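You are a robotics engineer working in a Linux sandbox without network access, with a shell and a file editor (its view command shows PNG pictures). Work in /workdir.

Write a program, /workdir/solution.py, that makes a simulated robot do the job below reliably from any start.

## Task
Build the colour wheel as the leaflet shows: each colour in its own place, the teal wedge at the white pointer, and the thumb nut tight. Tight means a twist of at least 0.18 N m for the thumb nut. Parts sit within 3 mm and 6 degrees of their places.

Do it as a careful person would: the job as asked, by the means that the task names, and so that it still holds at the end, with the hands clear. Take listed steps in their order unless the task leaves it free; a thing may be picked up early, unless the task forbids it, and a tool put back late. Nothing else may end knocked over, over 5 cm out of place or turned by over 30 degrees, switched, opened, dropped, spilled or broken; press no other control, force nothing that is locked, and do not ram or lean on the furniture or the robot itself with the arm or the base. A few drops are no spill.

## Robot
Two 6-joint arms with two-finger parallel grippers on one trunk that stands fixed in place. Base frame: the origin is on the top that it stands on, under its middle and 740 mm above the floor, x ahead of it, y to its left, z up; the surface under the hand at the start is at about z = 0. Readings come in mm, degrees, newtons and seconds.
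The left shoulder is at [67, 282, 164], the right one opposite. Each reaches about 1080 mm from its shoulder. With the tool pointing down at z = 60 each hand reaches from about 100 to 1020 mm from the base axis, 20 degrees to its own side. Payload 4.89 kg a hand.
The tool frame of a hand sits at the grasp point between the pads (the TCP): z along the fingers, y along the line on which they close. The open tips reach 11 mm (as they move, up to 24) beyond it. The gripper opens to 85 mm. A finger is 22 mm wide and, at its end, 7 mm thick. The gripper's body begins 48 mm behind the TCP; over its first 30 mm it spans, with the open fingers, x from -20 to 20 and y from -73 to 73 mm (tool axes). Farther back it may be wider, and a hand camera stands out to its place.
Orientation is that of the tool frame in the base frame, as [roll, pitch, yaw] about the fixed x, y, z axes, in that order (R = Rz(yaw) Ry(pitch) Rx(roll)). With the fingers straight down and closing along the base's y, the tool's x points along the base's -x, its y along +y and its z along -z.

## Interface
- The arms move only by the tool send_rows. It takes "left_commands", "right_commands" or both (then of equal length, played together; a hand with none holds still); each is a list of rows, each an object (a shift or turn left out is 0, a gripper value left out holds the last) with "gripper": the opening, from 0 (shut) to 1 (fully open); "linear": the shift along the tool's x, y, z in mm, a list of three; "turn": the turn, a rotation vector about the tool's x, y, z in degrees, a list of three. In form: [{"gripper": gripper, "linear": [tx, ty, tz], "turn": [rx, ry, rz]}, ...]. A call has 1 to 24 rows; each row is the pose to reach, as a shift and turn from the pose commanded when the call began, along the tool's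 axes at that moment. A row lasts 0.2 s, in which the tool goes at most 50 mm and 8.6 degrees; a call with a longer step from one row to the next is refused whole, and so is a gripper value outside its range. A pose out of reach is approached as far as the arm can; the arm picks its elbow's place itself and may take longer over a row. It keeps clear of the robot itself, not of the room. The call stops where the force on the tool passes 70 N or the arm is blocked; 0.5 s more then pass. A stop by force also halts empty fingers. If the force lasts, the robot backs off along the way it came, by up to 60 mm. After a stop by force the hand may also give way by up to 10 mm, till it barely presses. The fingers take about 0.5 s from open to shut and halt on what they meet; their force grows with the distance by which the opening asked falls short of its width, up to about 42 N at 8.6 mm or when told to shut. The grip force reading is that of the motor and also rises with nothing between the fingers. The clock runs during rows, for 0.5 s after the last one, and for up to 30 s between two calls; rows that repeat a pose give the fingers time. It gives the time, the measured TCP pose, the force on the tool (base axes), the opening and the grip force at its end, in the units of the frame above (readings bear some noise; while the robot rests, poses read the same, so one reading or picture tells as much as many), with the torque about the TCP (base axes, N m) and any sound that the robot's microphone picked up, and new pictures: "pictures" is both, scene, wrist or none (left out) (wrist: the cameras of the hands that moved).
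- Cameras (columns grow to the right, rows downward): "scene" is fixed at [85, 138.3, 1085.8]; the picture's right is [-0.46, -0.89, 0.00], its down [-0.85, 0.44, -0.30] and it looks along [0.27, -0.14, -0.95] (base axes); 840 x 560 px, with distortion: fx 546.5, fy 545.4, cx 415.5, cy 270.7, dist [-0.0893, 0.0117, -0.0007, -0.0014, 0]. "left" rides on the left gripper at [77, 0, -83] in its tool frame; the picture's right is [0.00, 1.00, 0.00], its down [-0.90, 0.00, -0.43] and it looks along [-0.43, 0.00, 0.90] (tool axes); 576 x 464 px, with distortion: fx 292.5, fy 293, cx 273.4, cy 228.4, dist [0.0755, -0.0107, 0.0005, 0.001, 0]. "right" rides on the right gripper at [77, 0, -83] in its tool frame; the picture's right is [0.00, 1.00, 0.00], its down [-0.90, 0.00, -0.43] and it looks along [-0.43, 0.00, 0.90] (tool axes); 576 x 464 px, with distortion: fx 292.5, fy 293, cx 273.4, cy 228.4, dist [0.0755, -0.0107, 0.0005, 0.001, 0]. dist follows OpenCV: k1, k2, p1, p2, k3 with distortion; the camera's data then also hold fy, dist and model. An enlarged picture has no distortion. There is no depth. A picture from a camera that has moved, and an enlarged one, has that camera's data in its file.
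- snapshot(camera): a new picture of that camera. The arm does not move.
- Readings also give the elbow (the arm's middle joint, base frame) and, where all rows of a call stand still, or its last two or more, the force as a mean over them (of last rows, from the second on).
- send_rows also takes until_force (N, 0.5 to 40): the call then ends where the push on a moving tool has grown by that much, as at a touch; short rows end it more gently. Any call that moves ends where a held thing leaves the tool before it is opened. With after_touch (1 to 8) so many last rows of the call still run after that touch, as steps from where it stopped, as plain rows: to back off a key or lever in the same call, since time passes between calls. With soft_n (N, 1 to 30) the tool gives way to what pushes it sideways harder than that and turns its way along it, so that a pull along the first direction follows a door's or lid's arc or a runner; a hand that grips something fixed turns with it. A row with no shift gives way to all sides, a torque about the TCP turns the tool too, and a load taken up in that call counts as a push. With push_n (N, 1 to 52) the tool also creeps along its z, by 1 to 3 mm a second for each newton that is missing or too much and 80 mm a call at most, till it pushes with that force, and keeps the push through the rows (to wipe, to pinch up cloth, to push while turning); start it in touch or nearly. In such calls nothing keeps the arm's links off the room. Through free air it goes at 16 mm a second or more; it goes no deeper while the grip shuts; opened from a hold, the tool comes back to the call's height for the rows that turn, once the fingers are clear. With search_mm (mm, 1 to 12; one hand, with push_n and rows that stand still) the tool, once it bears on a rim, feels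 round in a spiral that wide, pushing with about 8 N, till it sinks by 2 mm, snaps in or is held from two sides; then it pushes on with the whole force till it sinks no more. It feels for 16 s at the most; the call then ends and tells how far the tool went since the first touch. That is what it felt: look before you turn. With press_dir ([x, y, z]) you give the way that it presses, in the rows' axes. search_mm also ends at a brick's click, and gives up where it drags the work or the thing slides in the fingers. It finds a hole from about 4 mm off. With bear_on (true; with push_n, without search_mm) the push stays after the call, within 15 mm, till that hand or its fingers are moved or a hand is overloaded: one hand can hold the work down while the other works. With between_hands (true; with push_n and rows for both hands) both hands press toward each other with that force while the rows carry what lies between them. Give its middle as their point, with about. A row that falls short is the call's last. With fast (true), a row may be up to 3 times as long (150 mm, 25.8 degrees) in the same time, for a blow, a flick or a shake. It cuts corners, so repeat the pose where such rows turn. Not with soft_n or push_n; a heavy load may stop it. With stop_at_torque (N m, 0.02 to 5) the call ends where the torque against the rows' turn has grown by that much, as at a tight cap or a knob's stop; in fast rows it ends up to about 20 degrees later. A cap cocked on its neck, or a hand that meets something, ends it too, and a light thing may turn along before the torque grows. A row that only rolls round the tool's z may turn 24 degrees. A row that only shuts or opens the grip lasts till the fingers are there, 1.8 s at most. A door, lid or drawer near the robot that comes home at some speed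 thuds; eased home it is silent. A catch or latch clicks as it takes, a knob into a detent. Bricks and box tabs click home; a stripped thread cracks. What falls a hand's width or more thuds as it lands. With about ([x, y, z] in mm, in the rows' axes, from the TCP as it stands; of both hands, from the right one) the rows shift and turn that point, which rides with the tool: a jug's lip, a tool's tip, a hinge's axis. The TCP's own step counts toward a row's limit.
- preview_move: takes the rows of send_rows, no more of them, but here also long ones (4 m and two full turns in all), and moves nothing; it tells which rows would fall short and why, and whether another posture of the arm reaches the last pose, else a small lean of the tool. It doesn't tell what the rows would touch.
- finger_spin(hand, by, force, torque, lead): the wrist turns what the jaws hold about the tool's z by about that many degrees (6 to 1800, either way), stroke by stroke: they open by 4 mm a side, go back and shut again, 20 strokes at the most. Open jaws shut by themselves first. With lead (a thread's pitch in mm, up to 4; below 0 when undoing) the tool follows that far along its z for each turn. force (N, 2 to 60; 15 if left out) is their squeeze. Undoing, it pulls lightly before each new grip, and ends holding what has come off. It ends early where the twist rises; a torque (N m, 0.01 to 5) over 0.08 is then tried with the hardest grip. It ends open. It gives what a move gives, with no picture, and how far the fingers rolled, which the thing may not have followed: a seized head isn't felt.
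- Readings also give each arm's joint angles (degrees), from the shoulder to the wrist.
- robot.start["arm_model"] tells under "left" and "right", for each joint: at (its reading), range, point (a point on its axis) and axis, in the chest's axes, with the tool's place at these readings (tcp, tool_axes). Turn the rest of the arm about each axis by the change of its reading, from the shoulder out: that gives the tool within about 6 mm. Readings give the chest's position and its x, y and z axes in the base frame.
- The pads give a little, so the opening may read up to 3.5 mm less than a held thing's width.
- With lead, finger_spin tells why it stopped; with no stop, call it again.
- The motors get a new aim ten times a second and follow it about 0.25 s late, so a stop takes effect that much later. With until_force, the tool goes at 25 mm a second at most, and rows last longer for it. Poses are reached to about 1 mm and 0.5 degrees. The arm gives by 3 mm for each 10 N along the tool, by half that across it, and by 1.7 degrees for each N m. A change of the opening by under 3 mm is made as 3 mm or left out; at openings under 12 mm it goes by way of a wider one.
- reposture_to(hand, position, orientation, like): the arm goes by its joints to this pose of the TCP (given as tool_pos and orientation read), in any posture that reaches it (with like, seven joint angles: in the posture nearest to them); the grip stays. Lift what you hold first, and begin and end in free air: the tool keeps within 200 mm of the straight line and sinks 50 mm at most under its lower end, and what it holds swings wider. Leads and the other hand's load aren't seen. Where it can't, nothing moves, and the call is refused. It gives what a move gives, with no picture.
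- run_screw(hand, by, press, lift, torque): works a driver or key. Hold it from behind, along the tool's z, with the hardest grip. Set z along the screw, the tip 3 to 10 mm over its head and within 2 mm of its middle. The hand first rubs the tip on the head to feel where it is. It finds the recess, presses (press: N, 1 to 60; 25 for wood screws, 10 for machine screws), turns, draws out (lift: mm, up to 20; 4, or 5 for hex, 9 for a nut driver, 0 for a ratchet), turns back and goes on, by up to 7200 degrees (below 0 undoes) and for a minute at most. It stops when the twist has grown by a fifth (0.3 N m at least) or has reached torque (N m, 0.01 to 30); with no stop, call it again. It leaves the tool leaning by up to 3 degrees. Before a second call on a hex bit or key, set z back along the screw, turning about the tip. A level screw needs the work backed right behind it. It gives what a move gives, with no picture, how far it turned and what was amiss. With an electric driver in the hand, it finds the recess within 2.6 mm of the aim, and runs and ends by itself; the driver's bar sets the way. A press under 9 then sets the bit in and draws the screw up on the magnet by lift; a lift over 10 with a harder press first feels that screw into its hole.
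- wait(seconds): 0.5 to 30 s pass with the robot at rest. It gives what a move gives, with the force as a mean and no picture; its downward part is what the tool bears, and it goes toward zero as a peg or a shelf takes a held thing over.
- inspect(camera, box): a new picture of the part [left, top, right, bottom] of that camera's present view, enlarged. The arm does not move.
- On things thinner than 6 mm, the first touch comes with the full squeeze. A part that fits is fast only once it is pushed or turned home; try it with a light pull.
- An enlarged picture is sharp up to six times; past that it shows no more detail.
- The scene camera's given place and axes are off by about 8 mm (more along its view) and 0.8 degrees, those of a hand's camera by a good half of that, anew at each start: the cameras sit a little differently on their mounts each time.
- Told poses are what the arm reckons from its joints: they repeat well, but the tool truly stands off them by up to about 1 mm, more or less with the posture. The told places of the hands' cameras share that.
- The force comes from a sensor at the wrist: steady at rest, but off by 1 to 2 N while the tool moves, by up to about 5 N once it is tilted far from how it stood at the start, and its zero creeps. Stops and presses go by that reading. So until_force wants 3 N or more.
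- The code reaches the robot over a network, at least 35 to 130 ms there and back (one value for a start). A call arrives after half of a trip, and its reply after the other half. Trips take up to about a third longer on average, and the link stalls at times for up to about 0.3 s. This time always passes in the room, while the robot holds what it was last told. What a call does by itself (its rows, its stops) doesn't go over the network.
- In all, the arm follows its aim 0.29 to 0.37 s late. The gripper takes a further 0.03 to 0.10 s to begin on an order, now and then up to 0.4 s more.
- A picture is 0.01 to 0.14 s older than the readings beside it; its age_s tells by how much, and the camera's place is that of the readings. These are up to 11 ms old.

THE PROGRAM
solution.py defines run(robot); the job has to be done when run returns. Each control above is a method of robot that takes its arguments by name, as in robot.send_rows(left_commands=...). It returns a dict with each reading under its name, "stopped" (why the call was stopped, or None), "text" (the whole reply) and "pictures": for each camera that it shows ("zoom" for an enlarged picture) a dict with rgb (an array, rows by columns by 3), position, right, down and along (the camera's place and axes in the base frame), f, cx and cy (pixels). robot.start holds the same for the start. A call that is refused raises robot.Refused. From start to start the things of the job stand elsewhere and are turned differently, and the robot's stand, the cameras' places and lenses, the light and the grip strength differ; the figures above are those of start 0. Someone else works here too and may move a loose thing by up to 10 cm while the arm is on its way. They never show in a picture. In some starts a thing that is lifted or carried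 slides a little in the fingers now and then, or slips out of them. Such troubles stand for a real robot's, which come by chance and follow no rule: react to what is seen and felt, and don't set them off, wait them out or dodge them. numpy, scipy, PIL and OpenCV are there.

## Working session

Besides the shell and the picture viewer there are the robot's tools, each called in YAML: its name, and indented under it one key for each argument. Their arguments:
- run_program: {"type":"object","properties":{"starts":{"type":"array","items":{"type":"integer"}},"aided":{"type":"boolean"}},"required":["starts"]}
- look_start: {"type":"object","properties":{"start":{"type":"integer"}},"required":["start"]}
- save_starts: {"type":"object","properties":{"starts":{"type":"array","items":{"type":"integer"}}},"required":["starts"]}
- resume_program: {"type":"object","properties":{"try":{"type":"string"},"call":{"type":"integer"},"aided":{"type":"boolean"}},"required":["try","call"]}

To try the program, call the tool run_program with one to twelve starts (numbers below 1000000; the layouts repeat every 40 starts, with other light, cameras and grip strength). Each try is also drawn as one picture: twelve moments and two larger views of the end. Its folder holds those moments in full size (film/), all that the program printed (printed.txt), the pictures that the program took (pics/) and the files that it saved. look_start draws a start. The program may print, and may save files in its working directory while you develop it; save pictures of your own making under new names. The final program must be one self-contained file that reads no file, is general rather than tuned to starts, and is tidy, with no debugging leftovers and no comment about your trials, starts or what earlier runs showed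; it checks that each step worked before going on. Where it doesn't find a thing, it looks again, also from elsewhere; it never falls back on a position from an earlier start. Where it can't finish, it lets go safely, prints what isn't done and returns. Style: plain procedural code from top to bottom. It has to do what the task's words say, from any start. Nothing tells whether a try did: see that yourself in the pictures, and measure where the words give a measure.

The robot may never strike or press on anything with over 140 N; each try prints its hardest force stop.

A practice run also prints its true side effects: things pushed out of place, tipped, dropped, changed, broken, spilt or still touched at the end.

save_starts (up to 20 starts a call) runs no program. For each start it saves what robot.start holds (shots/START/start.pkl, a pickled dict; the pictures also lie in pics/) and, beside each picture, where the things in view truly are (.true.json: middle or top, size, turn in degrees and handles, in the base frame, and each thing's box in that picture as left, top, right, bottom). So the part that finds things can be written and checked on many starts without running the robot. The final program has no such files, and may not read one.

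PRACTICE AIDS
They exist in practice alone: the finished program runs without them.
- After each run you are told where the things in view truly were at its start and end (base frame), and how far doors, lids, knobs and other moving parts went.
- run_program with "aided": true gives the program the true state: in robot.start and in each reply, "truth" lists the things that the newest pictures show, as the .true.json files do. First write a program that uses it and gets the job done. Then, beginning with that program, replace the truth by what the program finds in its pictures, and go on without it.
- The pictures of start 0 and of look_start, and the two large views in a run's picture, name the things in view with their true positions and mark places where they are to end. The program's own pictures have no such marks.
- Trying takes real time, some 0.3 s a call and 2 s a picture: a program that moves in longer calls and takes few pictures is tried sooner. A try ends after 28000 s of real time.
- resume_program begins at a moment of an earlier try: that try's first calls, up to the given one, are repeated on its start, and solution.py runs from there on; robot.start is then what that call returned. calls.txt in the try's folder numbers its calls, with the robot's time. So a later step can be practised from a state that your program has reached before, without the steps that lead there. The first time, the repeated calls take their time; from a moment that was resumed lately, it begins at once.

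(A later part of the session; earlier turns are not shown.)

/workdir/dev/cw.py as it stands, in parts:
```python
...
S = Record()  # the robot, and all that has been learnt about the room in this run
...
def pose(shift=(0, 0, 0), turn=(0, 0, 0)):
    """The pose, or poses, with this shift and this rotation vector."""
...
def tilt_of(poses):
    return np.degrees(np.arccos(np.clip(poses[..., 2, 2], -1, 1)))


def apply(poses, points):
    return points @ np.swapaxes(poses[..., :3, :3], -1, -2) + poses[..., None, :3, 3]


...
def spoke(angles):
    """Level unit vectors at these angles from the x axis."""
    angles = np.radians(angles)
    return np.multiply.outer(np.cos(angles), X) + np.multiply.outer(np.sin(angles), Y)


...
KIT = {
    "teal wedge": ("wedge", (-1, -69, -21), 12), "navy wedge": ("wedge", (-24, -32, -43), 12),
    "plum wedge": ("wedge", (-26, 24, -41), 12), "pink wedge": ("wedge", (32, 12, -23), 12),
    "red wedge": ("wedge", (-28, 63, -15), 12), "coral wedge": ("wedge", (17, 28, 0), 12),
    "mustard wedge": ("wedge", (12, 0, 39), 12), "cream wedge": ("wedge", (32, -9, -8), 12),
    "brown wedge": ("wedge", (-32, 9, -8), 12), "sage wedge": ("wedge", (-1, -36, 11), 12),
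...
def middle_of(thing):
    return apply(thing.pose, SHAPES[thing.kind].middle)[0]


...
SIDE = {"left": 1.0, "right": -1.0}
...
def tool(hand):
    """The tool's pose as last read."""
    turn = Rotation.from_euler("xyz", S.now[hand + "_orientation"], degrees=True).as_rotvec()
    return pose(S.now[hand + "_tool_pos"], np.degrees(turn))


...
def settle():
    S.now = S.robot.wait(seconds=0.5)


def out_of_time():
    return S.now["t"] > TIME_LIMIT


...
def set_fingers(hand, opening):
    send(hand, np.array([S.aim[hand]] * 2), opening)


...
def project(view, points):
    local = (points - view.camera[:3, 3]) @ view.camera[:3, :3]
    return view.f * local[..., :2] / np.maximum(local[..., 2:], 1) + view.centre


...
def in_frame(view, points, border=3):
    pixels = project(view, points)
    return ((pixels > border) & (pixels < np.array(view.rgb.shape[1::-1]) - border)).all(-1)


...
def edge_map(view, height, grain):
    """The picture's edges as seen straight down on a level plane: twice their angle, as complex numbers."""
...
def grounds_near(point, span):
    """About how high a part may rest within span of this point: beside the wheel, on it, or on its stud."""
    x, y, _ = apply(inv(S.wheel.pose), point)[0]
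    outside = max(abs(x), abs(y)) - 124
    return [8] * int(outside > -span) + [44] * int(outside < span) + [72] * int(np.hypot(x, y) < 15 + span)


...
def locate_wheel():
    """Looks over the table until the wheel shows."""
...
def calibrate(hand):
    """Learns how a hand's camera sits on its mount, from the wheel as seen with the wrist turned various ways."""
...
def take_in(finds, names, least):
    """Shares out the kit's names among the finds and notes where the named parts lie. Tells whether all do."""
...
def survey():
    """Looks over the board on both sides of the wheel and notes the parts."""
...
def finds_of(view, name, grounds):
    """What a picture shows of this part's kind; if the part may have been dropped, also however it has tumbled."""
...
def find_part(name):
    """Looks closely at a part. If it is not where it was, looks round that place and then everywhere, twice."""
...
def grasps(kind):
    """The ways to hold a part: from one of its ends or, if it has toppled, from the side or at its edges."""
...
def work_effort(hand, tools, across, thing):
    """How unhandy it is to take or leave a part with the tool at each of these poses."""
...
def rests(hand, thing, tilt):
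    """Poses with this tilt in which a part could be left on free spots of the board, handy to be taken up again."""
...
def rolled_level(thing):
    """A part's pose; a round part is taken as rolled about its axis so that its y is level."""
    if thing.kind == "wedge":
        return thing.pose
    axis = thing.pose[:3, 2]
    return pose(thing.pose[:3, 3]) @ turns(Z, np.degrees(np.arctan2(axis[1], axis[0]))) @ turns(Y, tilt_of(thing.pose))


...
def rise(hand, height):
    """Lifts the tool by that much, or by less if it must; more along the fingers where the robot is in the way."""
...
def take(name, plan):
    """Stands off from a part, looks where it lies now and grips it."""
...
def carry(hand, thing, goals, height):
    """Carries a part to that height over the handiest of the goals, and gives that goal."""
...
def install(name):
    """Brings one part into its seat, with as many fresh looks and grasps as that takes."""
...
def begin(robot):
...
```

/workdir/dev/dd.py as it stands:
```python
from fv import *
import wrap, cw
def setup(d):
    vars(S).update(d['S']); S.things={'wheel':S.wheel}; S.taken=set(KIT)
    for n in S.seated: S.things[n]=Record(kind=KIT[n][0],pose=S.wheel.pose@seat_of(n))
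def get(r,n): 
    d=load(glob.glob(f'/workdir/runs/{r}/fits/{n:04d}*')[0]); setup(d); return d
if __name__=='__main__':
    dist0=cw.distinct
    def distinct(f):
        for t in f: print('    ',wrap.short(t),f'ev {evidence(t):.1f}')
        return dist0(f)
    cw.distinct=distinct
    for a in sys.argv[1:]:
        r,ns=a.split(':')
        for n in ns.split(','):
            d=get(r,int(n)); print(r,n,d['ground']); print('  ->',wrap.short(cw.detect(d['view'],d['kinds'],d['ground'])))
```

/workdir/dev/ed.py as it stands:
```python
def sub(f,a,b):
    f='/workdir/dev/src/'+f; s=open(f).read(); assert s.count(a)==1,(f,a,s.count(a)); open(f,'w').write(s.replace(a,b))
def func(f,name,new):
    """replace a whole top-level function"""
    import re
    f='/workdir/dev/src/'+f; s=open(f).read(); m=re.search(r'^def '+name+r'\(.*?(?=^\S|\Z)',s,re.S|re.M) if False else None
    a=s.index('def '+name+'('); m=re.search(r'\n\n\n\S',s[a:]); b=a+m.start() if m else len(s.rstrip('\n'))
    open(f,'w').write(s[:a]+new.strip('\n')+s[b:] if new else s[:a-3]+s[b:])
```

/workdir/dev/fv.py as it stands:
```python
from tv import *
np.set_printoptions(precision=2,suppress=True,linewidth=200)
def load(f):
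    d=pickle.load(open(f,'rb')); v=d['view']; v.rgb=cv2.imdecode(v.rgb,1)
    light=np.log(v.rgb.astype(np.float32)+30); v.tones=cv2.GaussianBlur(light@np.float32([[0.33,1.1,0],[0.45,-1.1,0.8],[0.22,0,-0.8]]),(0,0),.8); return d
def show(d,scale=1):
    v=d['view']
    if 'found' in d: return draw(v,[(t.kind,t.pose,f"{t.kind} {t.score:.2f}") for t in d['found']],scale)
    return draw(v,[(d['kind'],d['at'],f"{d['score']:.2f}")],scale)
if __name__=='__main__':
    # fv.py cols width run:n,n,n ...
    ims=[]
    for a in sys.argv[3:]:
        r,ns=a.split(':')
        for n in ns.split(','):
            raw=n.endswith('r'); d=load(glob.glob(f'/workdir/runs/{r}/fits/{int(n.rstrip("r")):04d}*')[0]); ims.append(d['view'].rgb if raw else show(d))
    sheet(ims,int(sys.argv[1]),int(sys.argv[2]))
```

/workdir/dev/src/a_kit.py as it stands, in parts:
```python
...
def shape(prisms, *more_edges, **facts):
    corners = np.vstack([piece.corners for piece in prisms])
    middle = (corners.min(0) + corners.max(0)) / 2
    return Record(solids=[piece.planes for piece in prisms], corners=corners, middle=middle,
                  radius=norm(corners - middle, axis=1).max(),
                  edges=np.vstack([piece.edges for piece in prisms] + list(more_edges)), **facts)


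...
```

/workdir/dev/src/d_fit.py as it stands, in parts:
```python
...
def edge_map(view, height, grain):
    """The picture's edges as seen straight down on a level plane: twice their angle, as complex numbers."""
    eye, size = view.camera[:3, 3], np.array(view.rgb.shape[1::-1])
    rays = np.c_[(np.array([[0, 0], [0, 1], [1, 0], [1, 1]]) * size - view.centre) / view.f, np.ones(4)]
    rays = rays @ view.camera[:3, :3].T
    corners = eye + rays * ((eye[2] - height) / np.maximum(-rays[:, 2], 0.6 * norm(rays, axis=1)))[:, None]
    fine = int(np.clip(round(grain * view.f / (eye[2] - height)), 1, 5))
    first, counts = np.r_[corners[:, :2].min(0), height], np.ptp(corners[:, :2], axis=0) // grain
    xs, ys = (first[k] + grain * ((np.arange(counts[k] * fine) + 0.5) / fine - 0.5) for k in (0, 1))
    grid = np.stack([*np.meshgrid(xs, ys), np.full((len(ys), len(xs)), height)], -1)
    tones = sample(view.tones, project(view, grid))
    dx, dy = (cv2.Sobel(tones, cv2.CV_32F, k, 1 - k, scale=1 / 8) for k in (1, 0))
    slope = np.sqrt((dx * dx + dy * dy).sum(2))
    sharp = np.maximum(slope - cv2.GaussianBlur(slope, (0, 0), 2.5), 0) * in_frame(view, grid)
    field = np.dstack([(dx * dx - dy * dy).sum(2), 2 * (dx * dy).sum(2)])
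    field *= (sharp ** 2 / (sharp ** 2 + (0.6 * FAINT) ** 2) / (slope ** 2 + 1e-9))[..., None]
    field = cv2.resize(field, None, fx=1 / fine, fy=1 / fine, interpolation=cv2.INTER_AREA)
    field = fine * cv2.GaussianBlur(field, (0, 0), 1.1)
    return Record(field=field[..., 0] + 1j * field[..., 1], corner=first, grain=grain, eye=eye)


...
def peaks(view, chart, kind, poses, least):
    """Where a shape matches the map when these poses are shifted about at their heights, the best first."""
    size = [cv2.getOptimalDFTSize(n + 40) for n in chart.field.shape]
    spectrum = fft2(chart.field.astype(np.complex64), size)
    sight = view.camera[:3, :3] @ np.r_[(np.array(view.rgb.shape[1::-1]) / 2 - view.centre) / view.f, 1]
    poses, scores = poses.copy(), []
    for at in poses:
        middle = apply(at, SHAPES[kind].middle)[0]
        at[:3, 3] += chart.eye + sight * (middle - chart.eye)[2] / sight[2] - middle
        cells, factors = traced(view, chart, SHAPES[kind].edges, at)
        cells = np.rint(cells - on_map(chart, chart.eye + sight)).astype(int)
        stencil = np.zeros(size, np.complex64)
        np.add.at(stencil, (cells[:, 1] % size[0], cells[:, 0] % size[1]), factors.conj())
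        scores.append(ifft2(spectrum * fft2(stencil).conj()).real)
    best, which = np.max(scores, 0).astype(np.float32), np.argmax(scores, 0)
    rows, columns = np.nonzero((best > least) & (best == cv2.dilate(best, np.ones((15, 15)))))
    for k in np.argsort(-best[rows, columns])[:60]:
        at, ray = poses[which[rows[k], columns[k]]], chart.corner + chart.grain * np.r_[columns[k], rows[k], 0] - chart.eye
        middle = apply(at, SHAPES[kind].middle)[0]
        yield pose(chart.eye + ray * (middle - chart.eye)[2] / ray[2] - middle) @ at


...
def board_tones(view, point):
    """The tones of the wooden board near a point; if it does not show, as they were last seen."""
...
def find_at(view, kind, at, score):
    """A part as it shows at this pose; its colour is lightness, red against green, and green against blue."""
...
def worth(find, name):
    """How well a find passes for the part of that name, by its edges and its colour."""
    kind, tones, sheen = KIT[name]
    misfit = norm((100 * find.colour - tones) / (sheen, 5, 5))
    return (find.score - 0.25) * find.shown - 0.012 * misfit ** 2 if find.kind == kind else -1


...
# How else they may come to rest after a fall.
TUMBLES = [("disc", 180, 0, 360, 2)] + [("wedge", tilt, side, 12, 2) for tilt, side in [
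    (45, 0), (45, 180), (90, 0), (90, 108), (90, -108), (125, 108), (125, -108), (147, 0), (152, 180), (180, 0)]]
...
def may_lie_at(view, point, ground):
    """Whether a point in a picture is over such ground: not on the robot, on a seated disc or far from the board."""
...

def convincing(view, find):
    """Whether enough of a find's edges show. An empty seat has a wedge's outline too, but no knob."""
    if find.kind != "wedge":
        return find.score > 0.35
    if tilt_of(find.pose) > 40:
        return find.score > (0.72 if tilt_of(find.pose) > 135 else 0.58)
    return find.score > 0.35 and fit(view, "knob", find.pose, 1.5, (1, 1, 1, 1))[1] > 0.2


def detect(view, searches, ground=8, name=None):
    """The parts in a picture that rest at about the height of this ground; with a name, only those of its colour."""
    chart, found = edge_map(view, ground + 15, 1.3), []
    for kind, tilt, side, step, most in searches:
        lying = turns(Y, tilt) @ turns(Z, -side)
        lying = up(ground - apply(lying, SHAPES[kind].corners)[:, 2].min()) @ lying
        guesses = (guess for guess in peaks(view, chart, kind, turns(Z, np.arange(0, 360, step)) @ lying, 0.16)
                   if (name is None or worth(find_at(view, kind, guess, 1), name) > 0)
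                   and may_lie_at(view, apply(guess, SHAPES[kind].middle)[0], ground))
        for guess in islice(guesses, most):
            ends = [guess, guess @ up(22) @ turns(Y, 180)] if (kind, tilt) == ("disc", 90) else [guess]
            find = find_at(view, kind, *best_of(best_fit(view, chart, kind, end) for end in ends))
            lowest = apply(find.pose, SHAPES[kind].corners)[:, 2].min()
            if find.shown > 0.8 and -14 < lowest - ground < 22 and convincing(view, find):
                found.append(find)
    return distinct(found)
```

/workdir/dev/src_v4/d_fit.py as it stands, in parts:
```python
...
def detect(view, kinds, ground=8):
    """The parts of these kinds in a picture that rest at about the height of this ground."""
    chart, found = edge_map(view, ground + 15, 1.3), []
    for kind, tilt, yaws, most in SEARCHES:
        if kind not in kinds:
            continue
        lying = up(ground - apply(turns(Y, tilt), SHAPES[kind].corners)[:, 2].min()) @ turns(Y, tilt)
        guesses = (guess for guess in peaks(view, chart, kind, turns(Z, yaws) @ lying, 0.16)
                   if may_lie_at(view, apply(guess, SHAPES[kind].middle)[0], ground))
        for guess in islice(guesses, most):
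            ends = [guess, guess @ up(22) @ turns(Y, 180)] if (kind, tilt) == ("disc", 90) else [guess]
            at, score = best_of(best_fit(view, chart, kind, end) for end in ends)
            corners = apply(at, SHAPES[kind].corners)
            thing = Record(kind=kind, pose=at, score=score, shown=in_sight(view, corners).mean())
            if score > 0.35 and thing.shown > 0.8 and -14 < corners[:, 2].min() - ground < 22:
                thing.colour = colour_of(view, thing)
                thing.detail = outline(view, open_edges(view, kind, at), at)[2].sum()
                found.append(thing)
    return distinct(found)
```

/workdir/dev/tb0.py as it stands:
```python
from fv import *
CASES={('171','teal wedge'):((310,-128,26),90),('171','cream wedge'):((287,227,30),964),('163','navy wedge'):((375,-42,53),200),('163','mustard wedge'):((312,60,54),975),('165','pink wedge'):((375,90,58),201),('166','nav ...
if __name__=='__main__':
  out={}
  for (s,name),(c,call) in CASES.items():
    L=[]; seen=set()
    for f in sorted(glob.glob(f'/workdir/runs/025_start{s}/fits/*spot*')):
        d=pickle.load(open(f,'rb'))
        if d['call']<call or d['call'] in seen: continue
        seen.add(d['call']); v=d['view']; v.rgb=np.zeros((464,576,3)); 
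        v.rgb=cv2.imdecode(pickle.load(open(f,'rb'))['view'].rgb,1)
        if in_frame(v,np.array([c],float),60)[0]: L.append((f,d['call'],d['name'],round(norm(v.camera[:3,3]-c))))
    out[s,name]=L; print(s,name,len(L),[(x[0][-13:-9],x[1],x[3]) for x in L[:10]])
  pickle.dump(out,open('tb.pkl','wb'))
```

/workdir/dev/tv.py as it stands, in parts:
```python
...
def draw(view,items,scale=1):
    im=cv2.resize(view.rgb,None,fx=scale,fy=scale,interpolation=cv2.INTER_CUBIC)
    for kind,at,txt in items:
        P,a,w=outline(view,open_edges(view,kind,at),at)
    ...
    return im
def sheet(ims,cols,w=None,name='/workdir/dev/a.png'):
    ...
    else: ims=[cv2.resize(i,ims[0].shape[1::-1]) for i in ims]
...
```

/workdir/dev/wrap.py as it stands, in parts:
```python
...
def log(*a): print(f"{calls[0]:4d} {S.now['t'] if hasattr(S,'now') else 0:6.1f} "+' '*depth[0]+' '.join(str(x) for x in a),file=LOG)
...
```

```bash
cd /workdir/dev; cat > tumble.py <<'EOF'
"""practice only: tumbles parts on purpose, then lets the program recover them"""
import wrap,cw,drops,numpy as np
from cw import *
def tumble(name,rng):
    wrap.cur[0]=name; S.looks,S.misses=[],[]
    if not cw.find_part(name): return
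    thing=S.things[name]; part=rolled_level(thing); best=None
    for hand in S.hands:
        for g in grasps(thing.kind):
            if g.end==1 and abs(g.lean)==50:
                c=work_effort(hand,part@g.tools,g.width,thing)+rng.uniform(0,30,len(g.tools))
                if best is None or c.min()<best.cost: best=Record(cost=c.min(),hand=hand,width=g.width,rest=100,part=part,tool=g.tools[c.argmin()])
    if not np.isfinite(best.cost) or not cw.take(name,best): return
    h=best.hand; cw.rise(h,60); goals=rests(h,thing,102)
    if rng.random()<0.4:
        p=apply(S.wheel.pose,rng.uniform(50,90)*spoke(rng.uniform(0,360)))[0]; goals[:,:2,3]=p[:2]; goals[:,2,3]+=56
        cw.carry(h,thing,goals,rng.uniform(10,30))
    else: cw.carry(h,thing,goals,rng.uniform(40,75))
    cw.set_fingers(h,best.width+25); thing.pose=tool(h)@thing.held; cw.settle()
    thing.pose[2,3]=min(grounds_near(middle_of(thing),0)); wrap.log('TUMBLED',name,apply(inv(S.wheel.pose),middle_of(thing))[0].round())
def main(robot,limit=1500,order=None):
    def body(r):
        cw.TIME_LIMIT=limit; cw.begin(r); rng=np.random.default_rng(int(abs(S.now['left_tool_pos'][0])*10))
        drops.arm(only=('hub','washer','nut'),late=0.3); cw.tighten=lambda h,n:True
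        cw.locate_wheel(); [cw.calibrate(h) for h in SIDE]; cw.survey(); names=list(KIT)
        todo=[names[k] for k in rng.permutation(10)[:4]]+[names[10+rng.integers(4)]]
        todo=todo[:2]+['hub plate','washer']+todo[2:] if False else todo+['hub plate','washer']
        for name in todo:
            if out_of_time(): break
            if KIT[name][0] in('wedge','disc'): tumble(name,rng)
            cw.install(name); wrap.log('RESULT',name,name in S.seated); print(name[:5],int(name in S.seated),int(S.now['t']),end='; ')
    wrap.main(robot,body)
EOF
cat > /workdir/solution.py <<'EOF'
import os,sys
os.environ.setdefault('OMP_NUM_THREADS','1'); os.environ.setdefault('OPENBLAS_NUM_THREADS','1')
sys.path.insert(0,'/workdir/dev')
import tumble
def run(robot): tumble.main(robot,1400)
EOF
export OMP_NUM_THREADS=1 OPENBLAS_NUM_THREADS=1; cat > tb5.py <<'EOF'
from tb0 import *
import wrap,cw
from dd import setup
out=pickle.load(open('tb.pkl','rb'))
for k in range(3):
  for key,L in out.items():
    d=load(L[k][0]); setup(d); v=d['view']; c=np.array(CASES[key][0],float); name=key[1]; t0=time.time()
    ok=take_in(finds_of(v,name,[8,44]),[name],0.25); t=S.things.get(name)
    print(key,ok and f"t{tilt_of(t.pose):.0f} s{t.score:.2f} d{(middle_of(t)-c).round()}",round(time.time()-t0,1))
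EOF
python3 tb5.py; python3 -c "import tumble"
```

```text
('171', 'teal wedge') t86 s0.93 d[3. 3. 6.] 27.2
('171', 'cream wedge') t90 s0.79 d[-0. -1. -0.] 11.8
('163', 'navy wedge') False 10.4
('163', 'mustard wedge') False 10.6
('165', 'pink wedge') False 21.2
('166', 'navy wedge') False 19.1
('166', 'plum wedge') t90 s0.81 d[ 1. -1. -0.] 25.0
('171', 'teal wedge') t86 s0.93 d[5. 4. 8.] 23.1
('171', 'cream wedge') t90 s0.65 d[-0. -1. -0.] 16.7
('163', 'navy wedge') t153 s0.84 d[-1.  2. -0.] 23.6
('163', 'mustard wedge') t150 s0.96 d[11.  1.  2.] 20.1
('165', 'pink wedge') False 21.4
('166', 'navy wedge') t90 s0.88 d[ 0. -0. -0.] 22.3
('166', 'plum wedge') t90 s0.70 d[ 1. -1. -0.] 14.3
('171', 'teal wedge') t85 s0.77 d[5. 6. 9.] 23.7
('171', 'cream wedge') t90 s0.67 d[-0. -1. -0.] 18.0
('163', 'navy wedge') t151 s0.86 d[-2.  2.  1.] 23.2
('163', 'mustard wedge') False 17.8
('165', 'pink wedge') t63 s0.64 d[  4. -27.   8.] 14.3
('166', 'navy wedge') t90 s0.72 d[ 0. -1. -0.] 11.3
('166', 'plum wedge') t90 s0.84 d[ 1. -0. -4.] 11.9
```

```bash
cd /workdir/dev; export OMP_NUM_THREADS=1 OPENBLAS_NUM_THREADS=1; cat > tb6.py <<'EOF'
from tb0 import *
import wrap,cw,cProfile,pstats
from dd import setup
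out=pickle.load(open('tb.pkl','rb'))
pr=cProfile.Profile()
for key in (('171','teal wedge'),('163','navy wedge')):
    d=load(out[key][1][0]); setup(d); v=d['view']
    pr.runcall(finds_of,v,key[1],[8,44]); print(edge_map(v,23,1.3).field.shape)
pstats.Stats(pr).sort_stats('cumtime').print_stats(16)
EOF
python3 tb6.py | cut -c1-140 | grep -v "^$"
```

```text
(418, 393)
(400, 423)
         7264072 function calls (7263248 primitive calls) in 34.745 seconds
   Ordered by: cumulative time
   List reduced from 295 to 16 due to restriction <16>
   ncalls  tottime  percall  cumtime  percall filename:lineno(function)
        2    0.020    0.010   34.745   17.372 /workdir/dev/cw.py:980(finds_of)
        8    0.039    0.005   34.719    4.340 /workdir/dev/cw.py:827(detect)
      123    0.084    0.001   24.669    0.201 /workdir/dev/cw.py:833(<genexpr>)
     2078    0.727    0.000   12.910    0.006 /workdir/dev/cw.py:682(peaks)
     2003    0.149    0.000   11.714    0.006 /workdir/dev/cw.py:756(find_at)
 1053/355    0.003    0.000    7.329    0.021 {built-in method builtins.max}
   189/79    0.000    0.000    7.316    0.093 /workdir/dev/cw.py:641(best_of)
      158    0.002    0.000    7.316    0.046 /workdir/dev/cw.py:838(<genexpr>)
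       79    0.630    0.008    7.314    0.093 /workdir/dev/cw.py:719(best_fit)
    45560    4.179    0.000    7.091    0.000 /workdir/dev/cw.py:540(behind)
     6722    0.181    0.000    6.999    0.001 /workdir/dev/cw.py:548(in_sight)
     2764    6.496    0.002    6.496    0.002 {built-in method scipy.fft._pocketfft.pypocketfft.c2c}
     2003    0.759    0.000    5.733    0.003 /workdir/dev/cw.py:745(board_tones)
```

```bash
cd /workdir/dev; export OMP_NUM_THREADS=1 OPENBLAS_NUM_THREADS=1; python3 - <<'EOF'
from ed import *
sub('d_fit.py','''    field = cv2.resize(field, None, fx=1 / fine, fy=1 / fine, interpolation=cv2.INTER_AREA)
    field = fine * cv2.GaussianBlur(field, (0, 0), 1.1)
    return Record(field=field[..., 0] + 1j * field[..., 1], corner=first, grain=grain, eye=eye)''','''    field = cv2.resize(field, None, fx=1 / fine, fy=1 / fine, interpolation=cv2.INTER_AREA)
    field = fine * cv2.GaussianBlur(field, (0, 0), 1.1)
    return Record(field=field[..., 0] + 1j * field[..., 1], corner=first, grain=grain, eye=eye, sight=rays.mean(0),
                  tones=np.where(in_frame(view, grid)[..., None], tones, 0)[::fine, ::fine])''')
sub('d_fit.py','''    sight = view.camera[:3, :3] @ np.r_[(np.array(view.rgb.shape[1::-1]) / 2 - view.centre) / view.f, 1]
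    poses, scores = poses.copy(), []''','''    poses, scores, sight = poses.copy(), [], chart.sight''')
sub('d_fit.py','''def convincing(view, find):''','''def keep_colour(view, chart, name):
    """Cuts an edge map down to the patches of a part's colour. Tells whether it has any."""
    colours = 100 * (chart.tones - board_tones(view, chart.eye))
    patches = (norm((colours - KIT[name][1]) / (20, 5, 5), axis=2) < 3).astype(np.uint8)
    patches = cv2.dilate(cv2.erode(patches, np.ones((7, 7))), np.ones((31, 31)))
    x, y, columns, rows = cv2.boundingRect(patches)
    chart.field = (chart.field * patches)[y:y + rows, x:x + columns]
    chart.corner = chart.corner + chart.grain * np.array([x, y, 0])
    chart.sight = chart.corner + chart.grain * np.array([columns, rows, 0]) / 2 - chart.eye
    return rows > 0


def convincing(view, find):''')
sub('d_fit.py','''    for kind, tilt, side, step, most in searches:
''','''    if name and not keep_colour(view, chart, name):
        return []
    for kind, tilt, side, step, most in searches:
''')
sub('d_fit.py','''                   if (name is None or worth(find_at(view, kind, guess, 1), name) > 0)
                   and may_lie_at(''','''                   if may_lie_at(''')
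sub('d_fit.py','''TUMBLES = [("disc", 180, 0, 360, 2)] + [("wedge", tilt, side, 12, 2)''','''TUMBLES = [("disc", 180, 0, 360, 2)] + [("wedge", tilt, side, 12, 1)''')
EOF
python3 build.py; sed -i 's/range(3)/range(5)/' tb5.py; python3 tb5.py | sort | cut -c1-100
```

```text
('163', 'mustard wedge') False 2.5
('163', 'mustard wedge') False 2.6
('163', 'mustard wedge') False 4.3
('163', 'mustard wedge') False 4.6
('163', 'mustard wedge') False 7.7
('163', 'navy wedge') False 7.8
('163', 'navy wedge') False 8.5
('163', 'navy wedge') t149 s0.84 d[-2.  2.  1.] 6.8
('163', 'navy wedge') t151 s0.86 d[-2.  2.  1.] 4.9
('163', 'navy wedge') t153 s0.84 d[-1.  2. -0.] 7.3
('165', 'pink wedge') False 6.4
('165', 'pink wedge') False 7.5
('165', 'pink wedge') False 9.0
('165', 'pink wedge') t123 s0.71 d[-10. -32.   2.] 4.6
('165', 'pink wedge') t57 s0.68 d[  1. -29.  16.] 4.4
('166', 'navy wedge') t90 s0.70 d[ 0. -1. -0.] 4.4
('166', 'navy wedge') t90 s0.85 d[-1. -1. -0.] 7.0
('166', 'navy wedge') t90 s0.86 d[ 0. -1. -0.] 6.5
('166', 'navy wedge') t90 s0.86 d[-0. -1. -2.] 4.9
('166', 'navy wedge') t90 s0.88 d[-1.  0. -3.] 4.6
('166', 'plum wedge') t90 s0.70 d[ 1. -1. -0.] 5.9
('166', 'plum wedge') t90 s0.70 d[ 1. -1. -0.] 6.7
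('166', 'plum wedge') t90 s0.81 d[ 1. -1. -0.] 5.5
('166', 'plum wedge') t90 s0.82 d[-2.  6. -4.] 3.4
('166', 'plum wedge') t90 s0.84 d[ 1. -0. -4.] 5.6
('171', 'cream wedge') t90 s0.65 d[-0. -1. -0.] 10.6
('171', 'cream wedge') t90 s0.67 d[-0. -1. -0.] 9.9
('171', 'cream wedge') t90 s0.77 d[ 0. -1. -0.] 7.3
('171', 'cream wedge') t90 s0.79 d[-0. -1. -0.] 9.8
('171', 'cream wedge') t90 s0.90 d[ 0. -0. -3.] 7.4
('171', 'teal wedge') t85 s0.77 d[5. 6. 9.] 9.4
('171', 'teal wedge') t85 s0.79 d[5. 6. 8.] 5.3
('171', 'teal wedge') t85 s0.80 d[5. 7. 9.] 8.7
('171', 'teal wedge') t86 s0.93 d[3. 4. 6.] 8.4
('171', 'teal wedge') t86 s0.93 d[5. 4. 8.] 8.0
```

```bash
cd /workdir/dev; export OMP_NUM_THREADS=1 OPENBLAS_NUM_THREADS=1; python3 - <<'EOF'
from ed import *
sub('d_fit.py','''    patches = (norm((colours - KIT[name][1]) / (20, 5, 5), axis=2) < 3).astype(np.uint8)
''','''    palette = [KIT[name][1], (0, 0, 0)] + [tones for kind, tones, _ in KIT.values() if kind == KIT[name][0]]
    misfits = np.array([norm((colours - tones) / (20, 5, 5), axis=2) for tones in palette])
    patches = (misfits[0] < np.minimum(misfits.min(0) + 1.5, 8)).astype(np.uint8)
''')
EOF
python3 build.py; cat > tb7.py <<'EOF'
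from tb0 import *
import wrap,cw
from dd import setup
out=pickle.load(open('tb.pkl','rb')); ims=[]
for key in (('163','mustard wedge'),('165','pink wedge'),('163','navy wedge')):
  for k in range(6):
    L=out[key]; d=load(L[k][0]); setup(d); v=d['view']; c=np.array(CASES[key][0],float); name=key[1]; t0=time.time()
    if 'pink' in name: c=np.array([378,62,62.])
    B=[t for t in detect(v,TUMBLES[1:],44,name) if norm(middle_of(t)-c)<45]
    print(key,L[k][3],[f"t{tilt_of(t.pose):.0f} s{t.score:.2f} w{worth(t,name):.2f} c{(100*t.colour).round()}" for t in B],round(time.time()-t0,1))
    im=draw(v,[(t.kind,t.pose,'') for t in B]); p=project(v,c); r=v.f*62/norm(v.camera[:3,3]-c)
    ims.append(cv2.resize(cv2.getRectSubPix(im,(int(2*r),int(2*r)),(float(p[0]),float(p[1]))),(220,220),interpolation=cv2.INTER_CUBIC))
sheet(ims,6)
EOF
python3 tb7.py
```

```text
('163', 'mustard wedge') 206 ['t150 s0.85 w0.12 c[ 27. -16.  13.]'] 2.2
('163', 'mustard wedge') 362 ['t150 s0.96 w0.45 c[ 19. -14.  20.]'] 1.3
('163', 'mustard wedge') 368 ['t150 s0.96 w0.36 c[ 24. -15.  17.]'] 2.6
('163', 'mustard wedge') 334 ['t150 s0.87 w0.30 c[ 22. -16.  19.]'] 1.1
('163', 'mustard wedge') 344 ['t151 s0.96 w0.61 c[21. -8. 27.]'] 2.3
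('163', 'mustard wedge') 386 [] 1.5
('165', 'pink wedge') 382 [] 1.8
('165', 'pink wedge') 316 ['t57 s0.86 w0.60 c[ 28.  12. -23.]'] 2.0
('165', 'pink wedge') 380 ['t63 s0.64 w0.34 c[ 26.   4. -23.]'] 1.7
('165', 'pink wedge') 345 [] 2.0
('165', 'pink wedge') 400 ['t57 s0.84 w0.58 c[ 22.   8. -23.]'] 1.9
('165', 'pink wedge') 382 [] 1.2
('163', 'navy wedge') 224 [] 1.5
('163', 'navy wedge') 375 ['t153 s0.85 w0.59 c[-25. -37. -46.]'] 3.8
('163', 'navy wedge') 373 ['t151 s0.86 w0.55 c[-27. -41. -49.]'] 3.4
('163', 'navy wedge') 321 ['t151 s0.85 w0.56 c[-26. -40. -49.]'] 2.1
('163', 'navy wedge') 225 ['t149 s0.84 w0.57 c[-26. -37. -47.]'] 1.8
('163', 'navy wedge') 345 [] 2.8
```

View /workdir/dev/a.png

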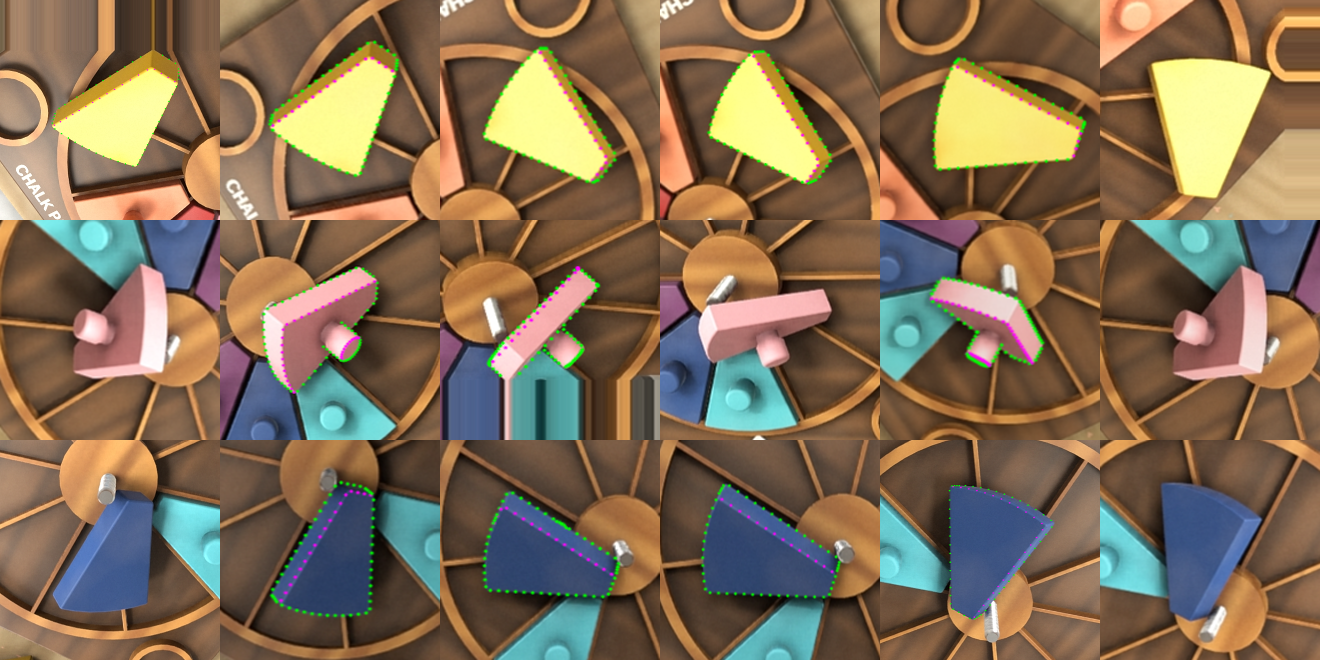

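```bash
cd /workdir/dev; export OMP_NUM_THREADS=1 OPENBLAS_NUM_THREADS=1; python3 - <<'EOF'
from ed import *
sub('d_fit.py','''TUMBLES = [("disc", 180, 0, 360, 2)] + [("wedge", tilt, side, 12, 1) for tilt, side in [
    (45, 0), (45, 180), (90, 0), (90, 108), (90, -108), (125, 108), (125, -108), (147, 0), (152, 180), (180, 0)]]
''','''TUMBLES = [("wedge", tilt, side, 12, 1) for tilt in (50, 90, 125, 150) for side in (0, 108, 180, -108)]
TUMBLES += [("wedge", 180, 0, 12, 1), ("disc", 180, 0, 360, 2)]
''')
EOF
python3 build.py; sed -i 's/TUMBLES\[1:\]/TUMBLES[:-1]/' tb7.py; python3 tb7.py
```

```text
('163', 'mustard wedge') 206 [] 4.6
('163', 'mustard wedge') 362 ['t150 s0.96 w0.45 c[ 19. -14.  20.]'] 3.7
('163', 'mustard wedge') 368 ['t150 s0.96 w0.36 c[ 24. -15.  17.]'] 4.8
('163', 'mustard wedge') 334 ['t150 s0.87 w0.30 c[ 22. -16.  19.]'] 4.7
('163', 'mustard wedge') 344 ['t151 s0.96 w0.61 c[21. -8. 27.]'] 4.1
('163', 'mustard wedge') 386 [] 1.5
('165', 'pink wedge') 382 ['t57 s0.86 w0.58 c[ 19.   7. -23.]'] 2.0
('165', 'pink wedge') 316 ['t57 s0.86 w0.60 c[ 28.  12. -23.]'] 2.4
('165', 'pink wedge') 380 ['t58 s0.66 w0.39 c[ 22.  10. -23.]'] 2.6
('165', 'pink wedge') 345 ['t57 s0.85 w0.59 c[ 23.   9. -24.]'] 3.4
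('165', 'pink wedge') 400 ['t57 s0.84 w0.58 c[ 22.   8. -23.]'] 4.1
('165', 'pink wedge') 382 ['t57 s0.86 w0.59 c[ 19.  10. -22.]'] 3.9
('163', 'navy wedge') 224 ['t151 s0.78 w0.47 c[-16. -41. -48.]'] 4.7
('163', 'navy wedge') 375 ['t154 s0.86 w0.59 c[-25. -37. -46.]'] 5.6
('163', 'navy wedge') 373 ['t151 s0.86 w0.56 c[-27. -41. -49.]'] 5.7
('163', 'navy wedge') 321 ['t151 s0.86 w0.56 c[-26. -40. -49.]'] 5.3
('163', 'navy wedge') 225 ['t149 s0.84 w0.57 c[-26. -37. -47.]'] 2.8
('163', 'navy wedge') 345 ['t152 s0.82 w0.53 c[-37. -38. -46.]'] 1.9
```

run_program:
  starts: [168,170,172,174,176,177]

```text
start 168: the program ran to its end; ended at 975 s after 688 calls; force stops 0; side effects: none; picture: runs/027_start168/film.png
truly, at the start (base frame, mm): teal wedge middle [191.0, -245.0, 24.0], turned 61.0 degrees; navy wedge middle [157.0, 224.0, 16.0], turned -20.0 degrees; plum wedge middle [358.0, -244.0, 28.0], turned -110.0 degrees; pink wedge middle [362.0, 230.0, 28.0], turned 90.0 degrees; red wedge middle [258.0, -150.0, 28.0], turned -80.0 degrees; coral wedge middle [458.0, 230.0, 28.0], turned -90.0 degrees; mustard wedge middle [358.0, -151.0, 28.0], turned -65.0 degrees; cream wedge middle [191.0, 376.0, 23.0], turned -168.0 degrees; brown wedge middle [459.0, -140.0, 28.0], turned 81.0 degrees; sage wedge middle [358.0, 325.0, 28.0], turned -80.0 degrees; grey sample disc middle [311.0, 424.0, 23.0], turned 125.0 degrees; black sample disc middle [445.0, 420.0, 23.0], turned -90.0 degrees; gold sample disc middle [460.0, 325.0, 23.0], turned -90.0 degrees; hub plate middle [465.0, -260.0, 21.0], turned -90.0 degrees; steel washer middle [330.0, -345.0, 22.0], turned -90.0 degrees; thumb nut middle [253.0, -363.0, 26.0], turned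 -123.0 degrees
truly, at the end (base frame, mm): teal wedge middle [190.0, -245.0, 24.0], turned 62.0 degrees; navy wedge middle [407.0, 3.0, 52.0], turned -126.0 degrees; plum wedge middle [374.0, -21.0, 52.0], turned -162.0 degrees; pink wedge middle [362.0, 230.0, 28.0], turned 90.0 degrees; red wedge middle [258.0, -150.0, 28.0], turned -80.0 degrees; coral wedge middle [457.0, 230.0, 28.0], turned -90.0 degrees; mustard wedge middle [356.0, -153.0, 28.0], turned -63.0 degrees; cream wedge middle [335.0, 100.0, 52.0], turned 18.0 degrees; brown wedge middle [461.0, -141.0, 28.0], turned 80.0 degrees; sage wedge middle [406.0, 77.0, 52.0], turned -54.0 degrees; white sample disc middle [240.0, 484.0, 17.0], turned 170.0 degrees; grey sample disc middle [311.0, 424.0, 23.0], turned 125.0 degrees; black sample disc middle [445.0, 420.0, 23.0], turned -90.0 degrees; gold sample disc middle [259.0, 136.0, 47.0], turned 4.0 degrees; hub plate middle [355.0, 40.0, 59.0], turned -40.0 degrees; steel washer middle [372.0, 0.0, 56.0], turned -40.0 degrees
sage  1 217; plum  1 286; navy  1 429; cream 1 557; gold  1 632; hub p 1 727; washe 0 975;

start 170: the program ran to its end; ended at 890 s after 610 calls; force stops 0; side effects: none; picture: runs/027_start170/film.png
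truly, at the start (base frame, mm): teal wedge middle [167.0, -120.0, 20.0], turned -56.0 degrees; plum wedge middle [358.0, -44.0, 28.0], turned -110.0 degrees; pink wedge middle [362.0, 430.0, 28.0], turned 90.0 degrees; red wedge middle [166.0, 33.0, 16.0], turned -109.0 degrees; coral wedge middle [458.0, 430.0, 28.0], turned -90.0 degrees; mustard wedge middle [358.0, 49.0, 28.0], turned -65.0 degrees; cream wedge middle [171.0, 557.0, 21.0], turned 95.0 degrees; brown wedge middle [462.0, 50.0, 28.0], turned 90.0 degrees; sage wedge middle [358.0, 525.0, 28.0], turned -80.0 degrees; white sample disc middle [355.0, 620.0, 23.0], turned -90.0 degrees; grey sample disc middle [219.0, 657.0, 23.0], turned -108.0 degrees; black sample disc middle [445.0, 620.0, 23.0], turned -90.0 degrees; gold sample disc middle [460.0, 525.0, 23.0], turned -90.0 degrees; hub plate middle [465.0, -60.0, 21.0], turned -90.0 degrees; steel washer middle [330.0, -145.0, 22.0], turned -90.0 degrees; thumb nut middle [246.0, -217.0, 14.0], turned -142.0 degrees
truly, at the end (base frame, mm): teal wedge middle [419.0, 240.0, 52.0], turned -90.0 degrees; navy wedge middle [406.0, 203.0, 52.0], turned -126.0 degrees; plum wedge middle [358.0, -44.0, 28.0], turned -110.0 degrees; pink wedge middle [335.0, 179.0, 52.0], turned 162.0 degrees; red wedge middle [166.0, 33.0, 16.0], turned -109.0 degrees; mustard wedge middle [358.0, 49.0, 28.0], turned -65.0 degrees; cream wedge middle [171.0, 557.0, 21.0], turned 95.0 degrees; brown wedge middle [374.0, 300.0, 52.0], turned -18.0 degrees; sage wedge middle [358.0, 525.0, 28.0], turned -80.0 degrees; white sample disc middle [451.0, 336.0, 47.0], turned 160.0 degrees; grey sample disc middle [219.0, 657.0, 23.0], turned -108.0 degrees; black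 sample disc middle [445.0, 620.0, 23.0], turned -90.0 degrees; gold sample disc middle [460.0, 525.0, 23.0], turned -90.0 degrees; hub plate middle [355.0, 239.0, 59.0], turned 55.0 degrees; steel washer middle [355.0, 239.0, 70.0], turned -71.0 degrees; thumb nut middle [246.0, -217.0, 14.0], turned -142.0 degrees
pink  1 290; brown 1 402; navy  1 496; teal  1 676; white 1 750; hub p 1 816; washe 1 889;

start 172: the program ran to its end; ended at 826 s after 568 calls; force stops 0; side effects: none; picture: runs/027_start172/film.png
truly, at the start (base frame, mm): teal wedge middle [225.0, -317.0, 28.0], turned 151.0 degrees; navy wedge middle [166.0, 197.0, 16.0], turned -16.0 degrees; plum wedge middle [358.0, -244.0, 28.0], turned -110.0 degrees; pink wedge middle [362.0, 230.0, 28.0], turned 90.0 degrees; red wedge middle [185.0, -187.0, 24.0], turned 118.0 degrees; coral wedge middle [458.0, 230.0, 28.0], turned -90.0 degrees; mustard wedge middle [323.0, -136.0, 28.0], turned -100.0 degrees; cream wedge middle [197.0, 344.0, 25.0], turned 172.0 degrees; brown wedge middle [462.0, -150.0, 28.0], turned 90.0 degrees; sage wedge middle [358.0, 325.0, 28.0], turned -80.0 degrees; white sample disc middle [355.0, 420.0, 23.0], turned -90.0 degrees; grey sample disc middle [248.0, 457.0, 23.0], turned -30.0 degrees; black sample disc middle [445.0, 420.0, 23.0], turned -90.0 degrees; gold sample disc middle [460.0, 325.0, 23.0], turned -90.0 degrees; hub plate middle [465.0, -260.0, 21.0], turned -90.0 degrees; steel washer middle [330.0, -345.0, 22.0], turned -90.0 degrees
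truly, at the end (base frame, mm): teal wedge middle [419.0, 40.0, 52.0], turned -90.0 degrees; navy wedge middle [407.0, 2.0, 52.0], turned -126.0 degrees; plum wedge middle [358.0, -244.0, 28.0], turned -110.0 degrees; pink wedge middle [362.0, 230.0, 28.0], turned 90.0 degrees; red wedge middle [185.0, -186.0, 24.0], turned 117.0 degrees; coral wedge middle [458.0, 230.0, 28.0], turned -90.0 degrees; mustard wedge middle [304.0, 77.0, 52.0], turned 54.0 degrees; cream wedge middle [336.0, 100.0, 52.0], turned 18.0 degrees; brown wedge middle [463.0, -150.0, 28.0], turned 90.0 degrees; sage wedge middle [358.0, 325.0, 28.0], turned -80.0 degrees; white sample disc middle [355.0, 420.0, 23.0], turned -90.0 degrees; grey sample disc middle [248.0, 457.0, 23.0], turned -30.0 degrees; black sample disc middle [445.0, 420.0, 23.0], turned -90.0 degrees; gold sample disc middle [259.0, 136.0, 47.0], turned -177.0 degrees; hub plate middle [355.0, 40.0, 59.0], turned -126.0 degrees; steel washer middle [372.0, -6.0, 38.0], turned -120.0 degrees
navy  1 224; musta 1 310; teal  1 386; cream 1 519; gold  1 589; hub p 1 664; washe 0 825;

start 174: the program ran to its end; ended at 1501 s after 938 calls; force stops 0; side effects: none; picture: runs/027_start174/film.png
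truly, at the start (base frame, mm): teal wedge middle [164.0, -297.0, 16.0], turned -66.0 degrees; navy wedge middle [218.0, 229.0, 28.0], turned 47.0 degrees; plum wedge middle [358.0, -244.0, 28.0], turned -110.0 degrees; pink wedge middle [362.0, 230.0, 28.0], turned 90.0 degrees; red wedge middle [159.0, -168.0, 16.0], turned 14.0 degrees; coral wedge middle [458.0, 230.0, 28.0], turned -90.0 degrees; mustard wedge middle [358.0, -151.0, 28.0], turned -65.0 degrees; cream wedge middle [192.0, 345.0, 25.0], turned 141.0 degrees; brown wedge middle [462.0, -150.0, 28.0], turned 90.0 degrees; sage wedge middle [358.0, 325.0, 28.0], turned -80.0 degrees; white sample disc middle [320.0, 397.0, 23.0], turned -177.0 degrees; grey sample disc middle [227.0, 429.0, 23.0], turned -69.0 degrees; black sample disc middle [445.0, 420.0, 23.0], turned -90.0 degrees; gold sample disc middle [460.0, 325.0, 23.0], turned -90.0 degrees; hub plate middle [465.0, -260.0, 21.0], turned -90.0 degrees; steel washer middle [330.0, -345.0, 22.0], turned -90.0 degrees
truly, at the end (base frame, mm): teal wedge middle [164.0, -297.0, 16.0], turned -66.0 degrees; navy wedge middle [218.0, 229.0, 28.0], turned 47.0 degrees; plum wedge middle [375.0, -20.0, 52.0], turned -162.0 degrees; pink wedge middle [321.0, 71.0, 52.0], turned -10.0 degrees; red wedge middle [159.0, -168.0, 16.0], turned 14.0 degrees; coral wedge middle [287.0, -163.0, 28.0], turned -15.0 degrees; mustard wedge middle [390.0, -212.0, 28.0], turned 15.0 degrees; brown wedge middle [463.0, -150.0, 28.0], turned 90.0 degrees; sage wedge middle [358.0, 325.0, 28.0], turned -80.0 degrees; white sample disc middle [320.0, 397.0, 23.0], turned -178.0 degrees; grey sample disc middle [227.0, 429.0, 23.0], turned -69.0 degrees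; black sample disc middle [445.0, 420.0, 23.0], turned -90.0 degrees; gold sample disc middle [460.0, 325.0, 23.0], turned -90.0 degrees; hub plate middle [465.0, -260.0, 21.0], turned -90.0 degrees; steel washer middle [330.0, -345.0, 22.0], turned -90.0 degrees; thumb nut middle [229.0, -410.0, 14.0], turned 9.0 degrees
pink  0 504; plum  1 597; coral 0 1232; musta 0 1501;

start 176: the program ran to its end; ended at 1208 s after 735 calls; force stops 0; side effects: none; picture: runs/027_start176/film.png
truly, at the start (base frame, mm): teal wedge middle [163.0, -298.0, 16.0], turned 85.0 degrees; navy wedge middle [153.0, 276.0, 16.0], turned -146.0 degrees; plum wedge middle [358.0, -244.0, 28.0], turned -110.0 degrees; pink wedge middle [362.0, 230.0, 28.0], turned 90.0 degrees; red wedge middle [197.0, -154.0, 26.0], turned 135.0 degrees; coral wedge middle [458.0, 230.0, 28.0], turned -90.0 degrees; mustard wedge middle [358.0, -151.0, 28.0], turned -65.0 degrees; cream wedge middle [258.0, 326.0, 28.0], turned -110.0 degrees; brown wedge middle [462.0, -150.0, 28.0], turned 90.0 degrees; sage wedge middle [358.0, 325.0, 28.0], turned -80.0 degrees; white sample disc middle [316.0, 435.0, 23.0], turned 33.0 degrees; grey sample disc middle [254.0, 434.0, 23.0], turned 60.0 degrees; black sample disc middle [445.0, 420.0, 23.0], turned -90.0 degrees; gold sample disc middle [460.0, 325.0, 23.0], turned -90.0 degrees; hub plate middle [465.0, -260.0, 21.0], turned -90.0 degrees; steel washer middle [330.0, -345.0, 22.0], turned -90.0 degrees
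truly, at the end (base frame, mm): teal wedge middle [163.0, -298.0, 16.0], turned 85.0 degrees; navy wedge middle [153.0, 276.0, 16.0], turned -146.0 degrees; plum wedge middle [358.0, -244.0, 28.0], turned -110.0 degrees; pink wedge middle [336.0, -19.0, 52.0], turned 162.0 degrees; red wedge middle [304.0, 2.0, 52.0], turned 126.0 degrees; coral wedge middle [521.0, -19.0, 43.0], turned -88.0 degrees; mustard wedge middle [358.0, -151.0, 28.0], turned -65.0 degrees; cream wedge middle [258.0, 326.0, 28.0], turned -110.0 degrees; brown wedge middle [375.0, 101.0, 52.0], turned -18.0 degrees; sage wedge middle [360.0, 322.0, 28.0], turned -79.0 degrees; white sample disc middle [316.0, 435.0, 23.0], turned 33.0 degrees; grey sample disc middle [254.0, 434.0, 23.0], turned 60.0 degrees; black sample disc middle [260.0, -56.0, 47.0], turned -178.0 degrees; gold sample disc middle [460.0, 325.0, 23.0], turned -90.0 degrees; hub plate middle [356.0, 40.0, 59.0], turned -179.0 degrees; steel washer middle [355.0, 40.0, 70.0], turned 93.0 degrees
pink  1 251; coral 0 735; red w 1 873; brown 1 992; black 1 1066; hub p 1 1144; washe 1 1208;

start 177: the program ran to its end; ended at 987 s after 694 calls; force stops 1, the hardest at 70 N; side effects: none; picture: runs/027_start177/film.png
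truly, at the start (base frame, mm): teal wedge middle [186.0, -280.0, 22.0], turned -27.0 degrees; navy wedge middle [167.0, 169.0, 16.0], turned 38.0 degrees; plum wedge middle [358.0, -244.0, 28.0], turned -110.0 degrees; pink wedge middle [362.0, 230.0, 28.0], turned 90.0 degrees; red wedge middle [184.0, -164.0, 23.0], turned -105.0 degrees; coral wedge middle [458.0, 230.0, 28.0], turned -90.0 degrees; mustard wedge middle [358.0, -151.0, 28.0], turned -65.0 degrees; cream wedge middle [172.0, 329.0, 16.0], turned -178.0 degrees; brown wedge middle [454.0, -142.0, 28.0], turned 25.0 degrees; sage wedge middle [358.0, 325.0, 28.0], turned -80.0 degrees; white sample disc middle [304.0, 483.0, 17.0], turned -55.0 degrees; grey sample disc middle [231.0, 406.0, 23.0], turned -80.0 degrees; black sample disc middle [289.0, 421.0, 23.0], turned 80.0 degrees; gold sample disc middle [460.0, 325.0, 23.0], turned -90.0 degrees; hub plate middle [465.0, -260.0, 21.0], turned -90.0 degrees; steel washer middle [330.0, -345.0, 22.0], turned -90.0 degrees
truly, at the end (base frame, mm): teal wedge middle [185.0, -280.0, 21.0], turned -27.0 degrees; navy wedge middle [167.0, 169.0, 16.0], turned 38.0 degrees; plum wedge middle [374.0, -21.0, 52.0], turned -162.0 degrees; pink wedge middle [335.0, -20.0, 52.0], turned 162.0 degrees; red wedge middle [304.0, 2.0, 52.0], turned 126.0 degrees; coral wedge middle [291.0, 40.0, 52.0], turned 90.0 degrees; mustard wedge middle [358.0, -151.0, 28.0], turned -65.0 degrees; cream wedge middle [172.0, 329.0, 16.0], turned -178.0 degrees; brown wedge middle [454.0, -142.0, 28.0], turned 25.0 degrees; sage wedge middle [357.0, 324.0, 28.0], turned -80.0 degrees; white sample disc middle [451.0, 136.0, 47.0], turned -68.0 degrees; grey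 sample disc middle [231.0, 406.0, 23.0], turned -80.0 degrees; black sample disc middle [289.0, 421.0, 23.0], turned 80.0 degrees; gold sample disc middle [461.0, 325.0, 23.0], turned -90.0 degrees; hub plate middle [356.0, 40.0, 59.0], turned -37.0 degrees; steel washer middle [355.0, 40.0, 70.0], turned 5.0 degrees
coral 1 234; plum  1 510; red w 1 593; pink  1 717; white 1 788; hub p 1 875; washe 1 986;
```

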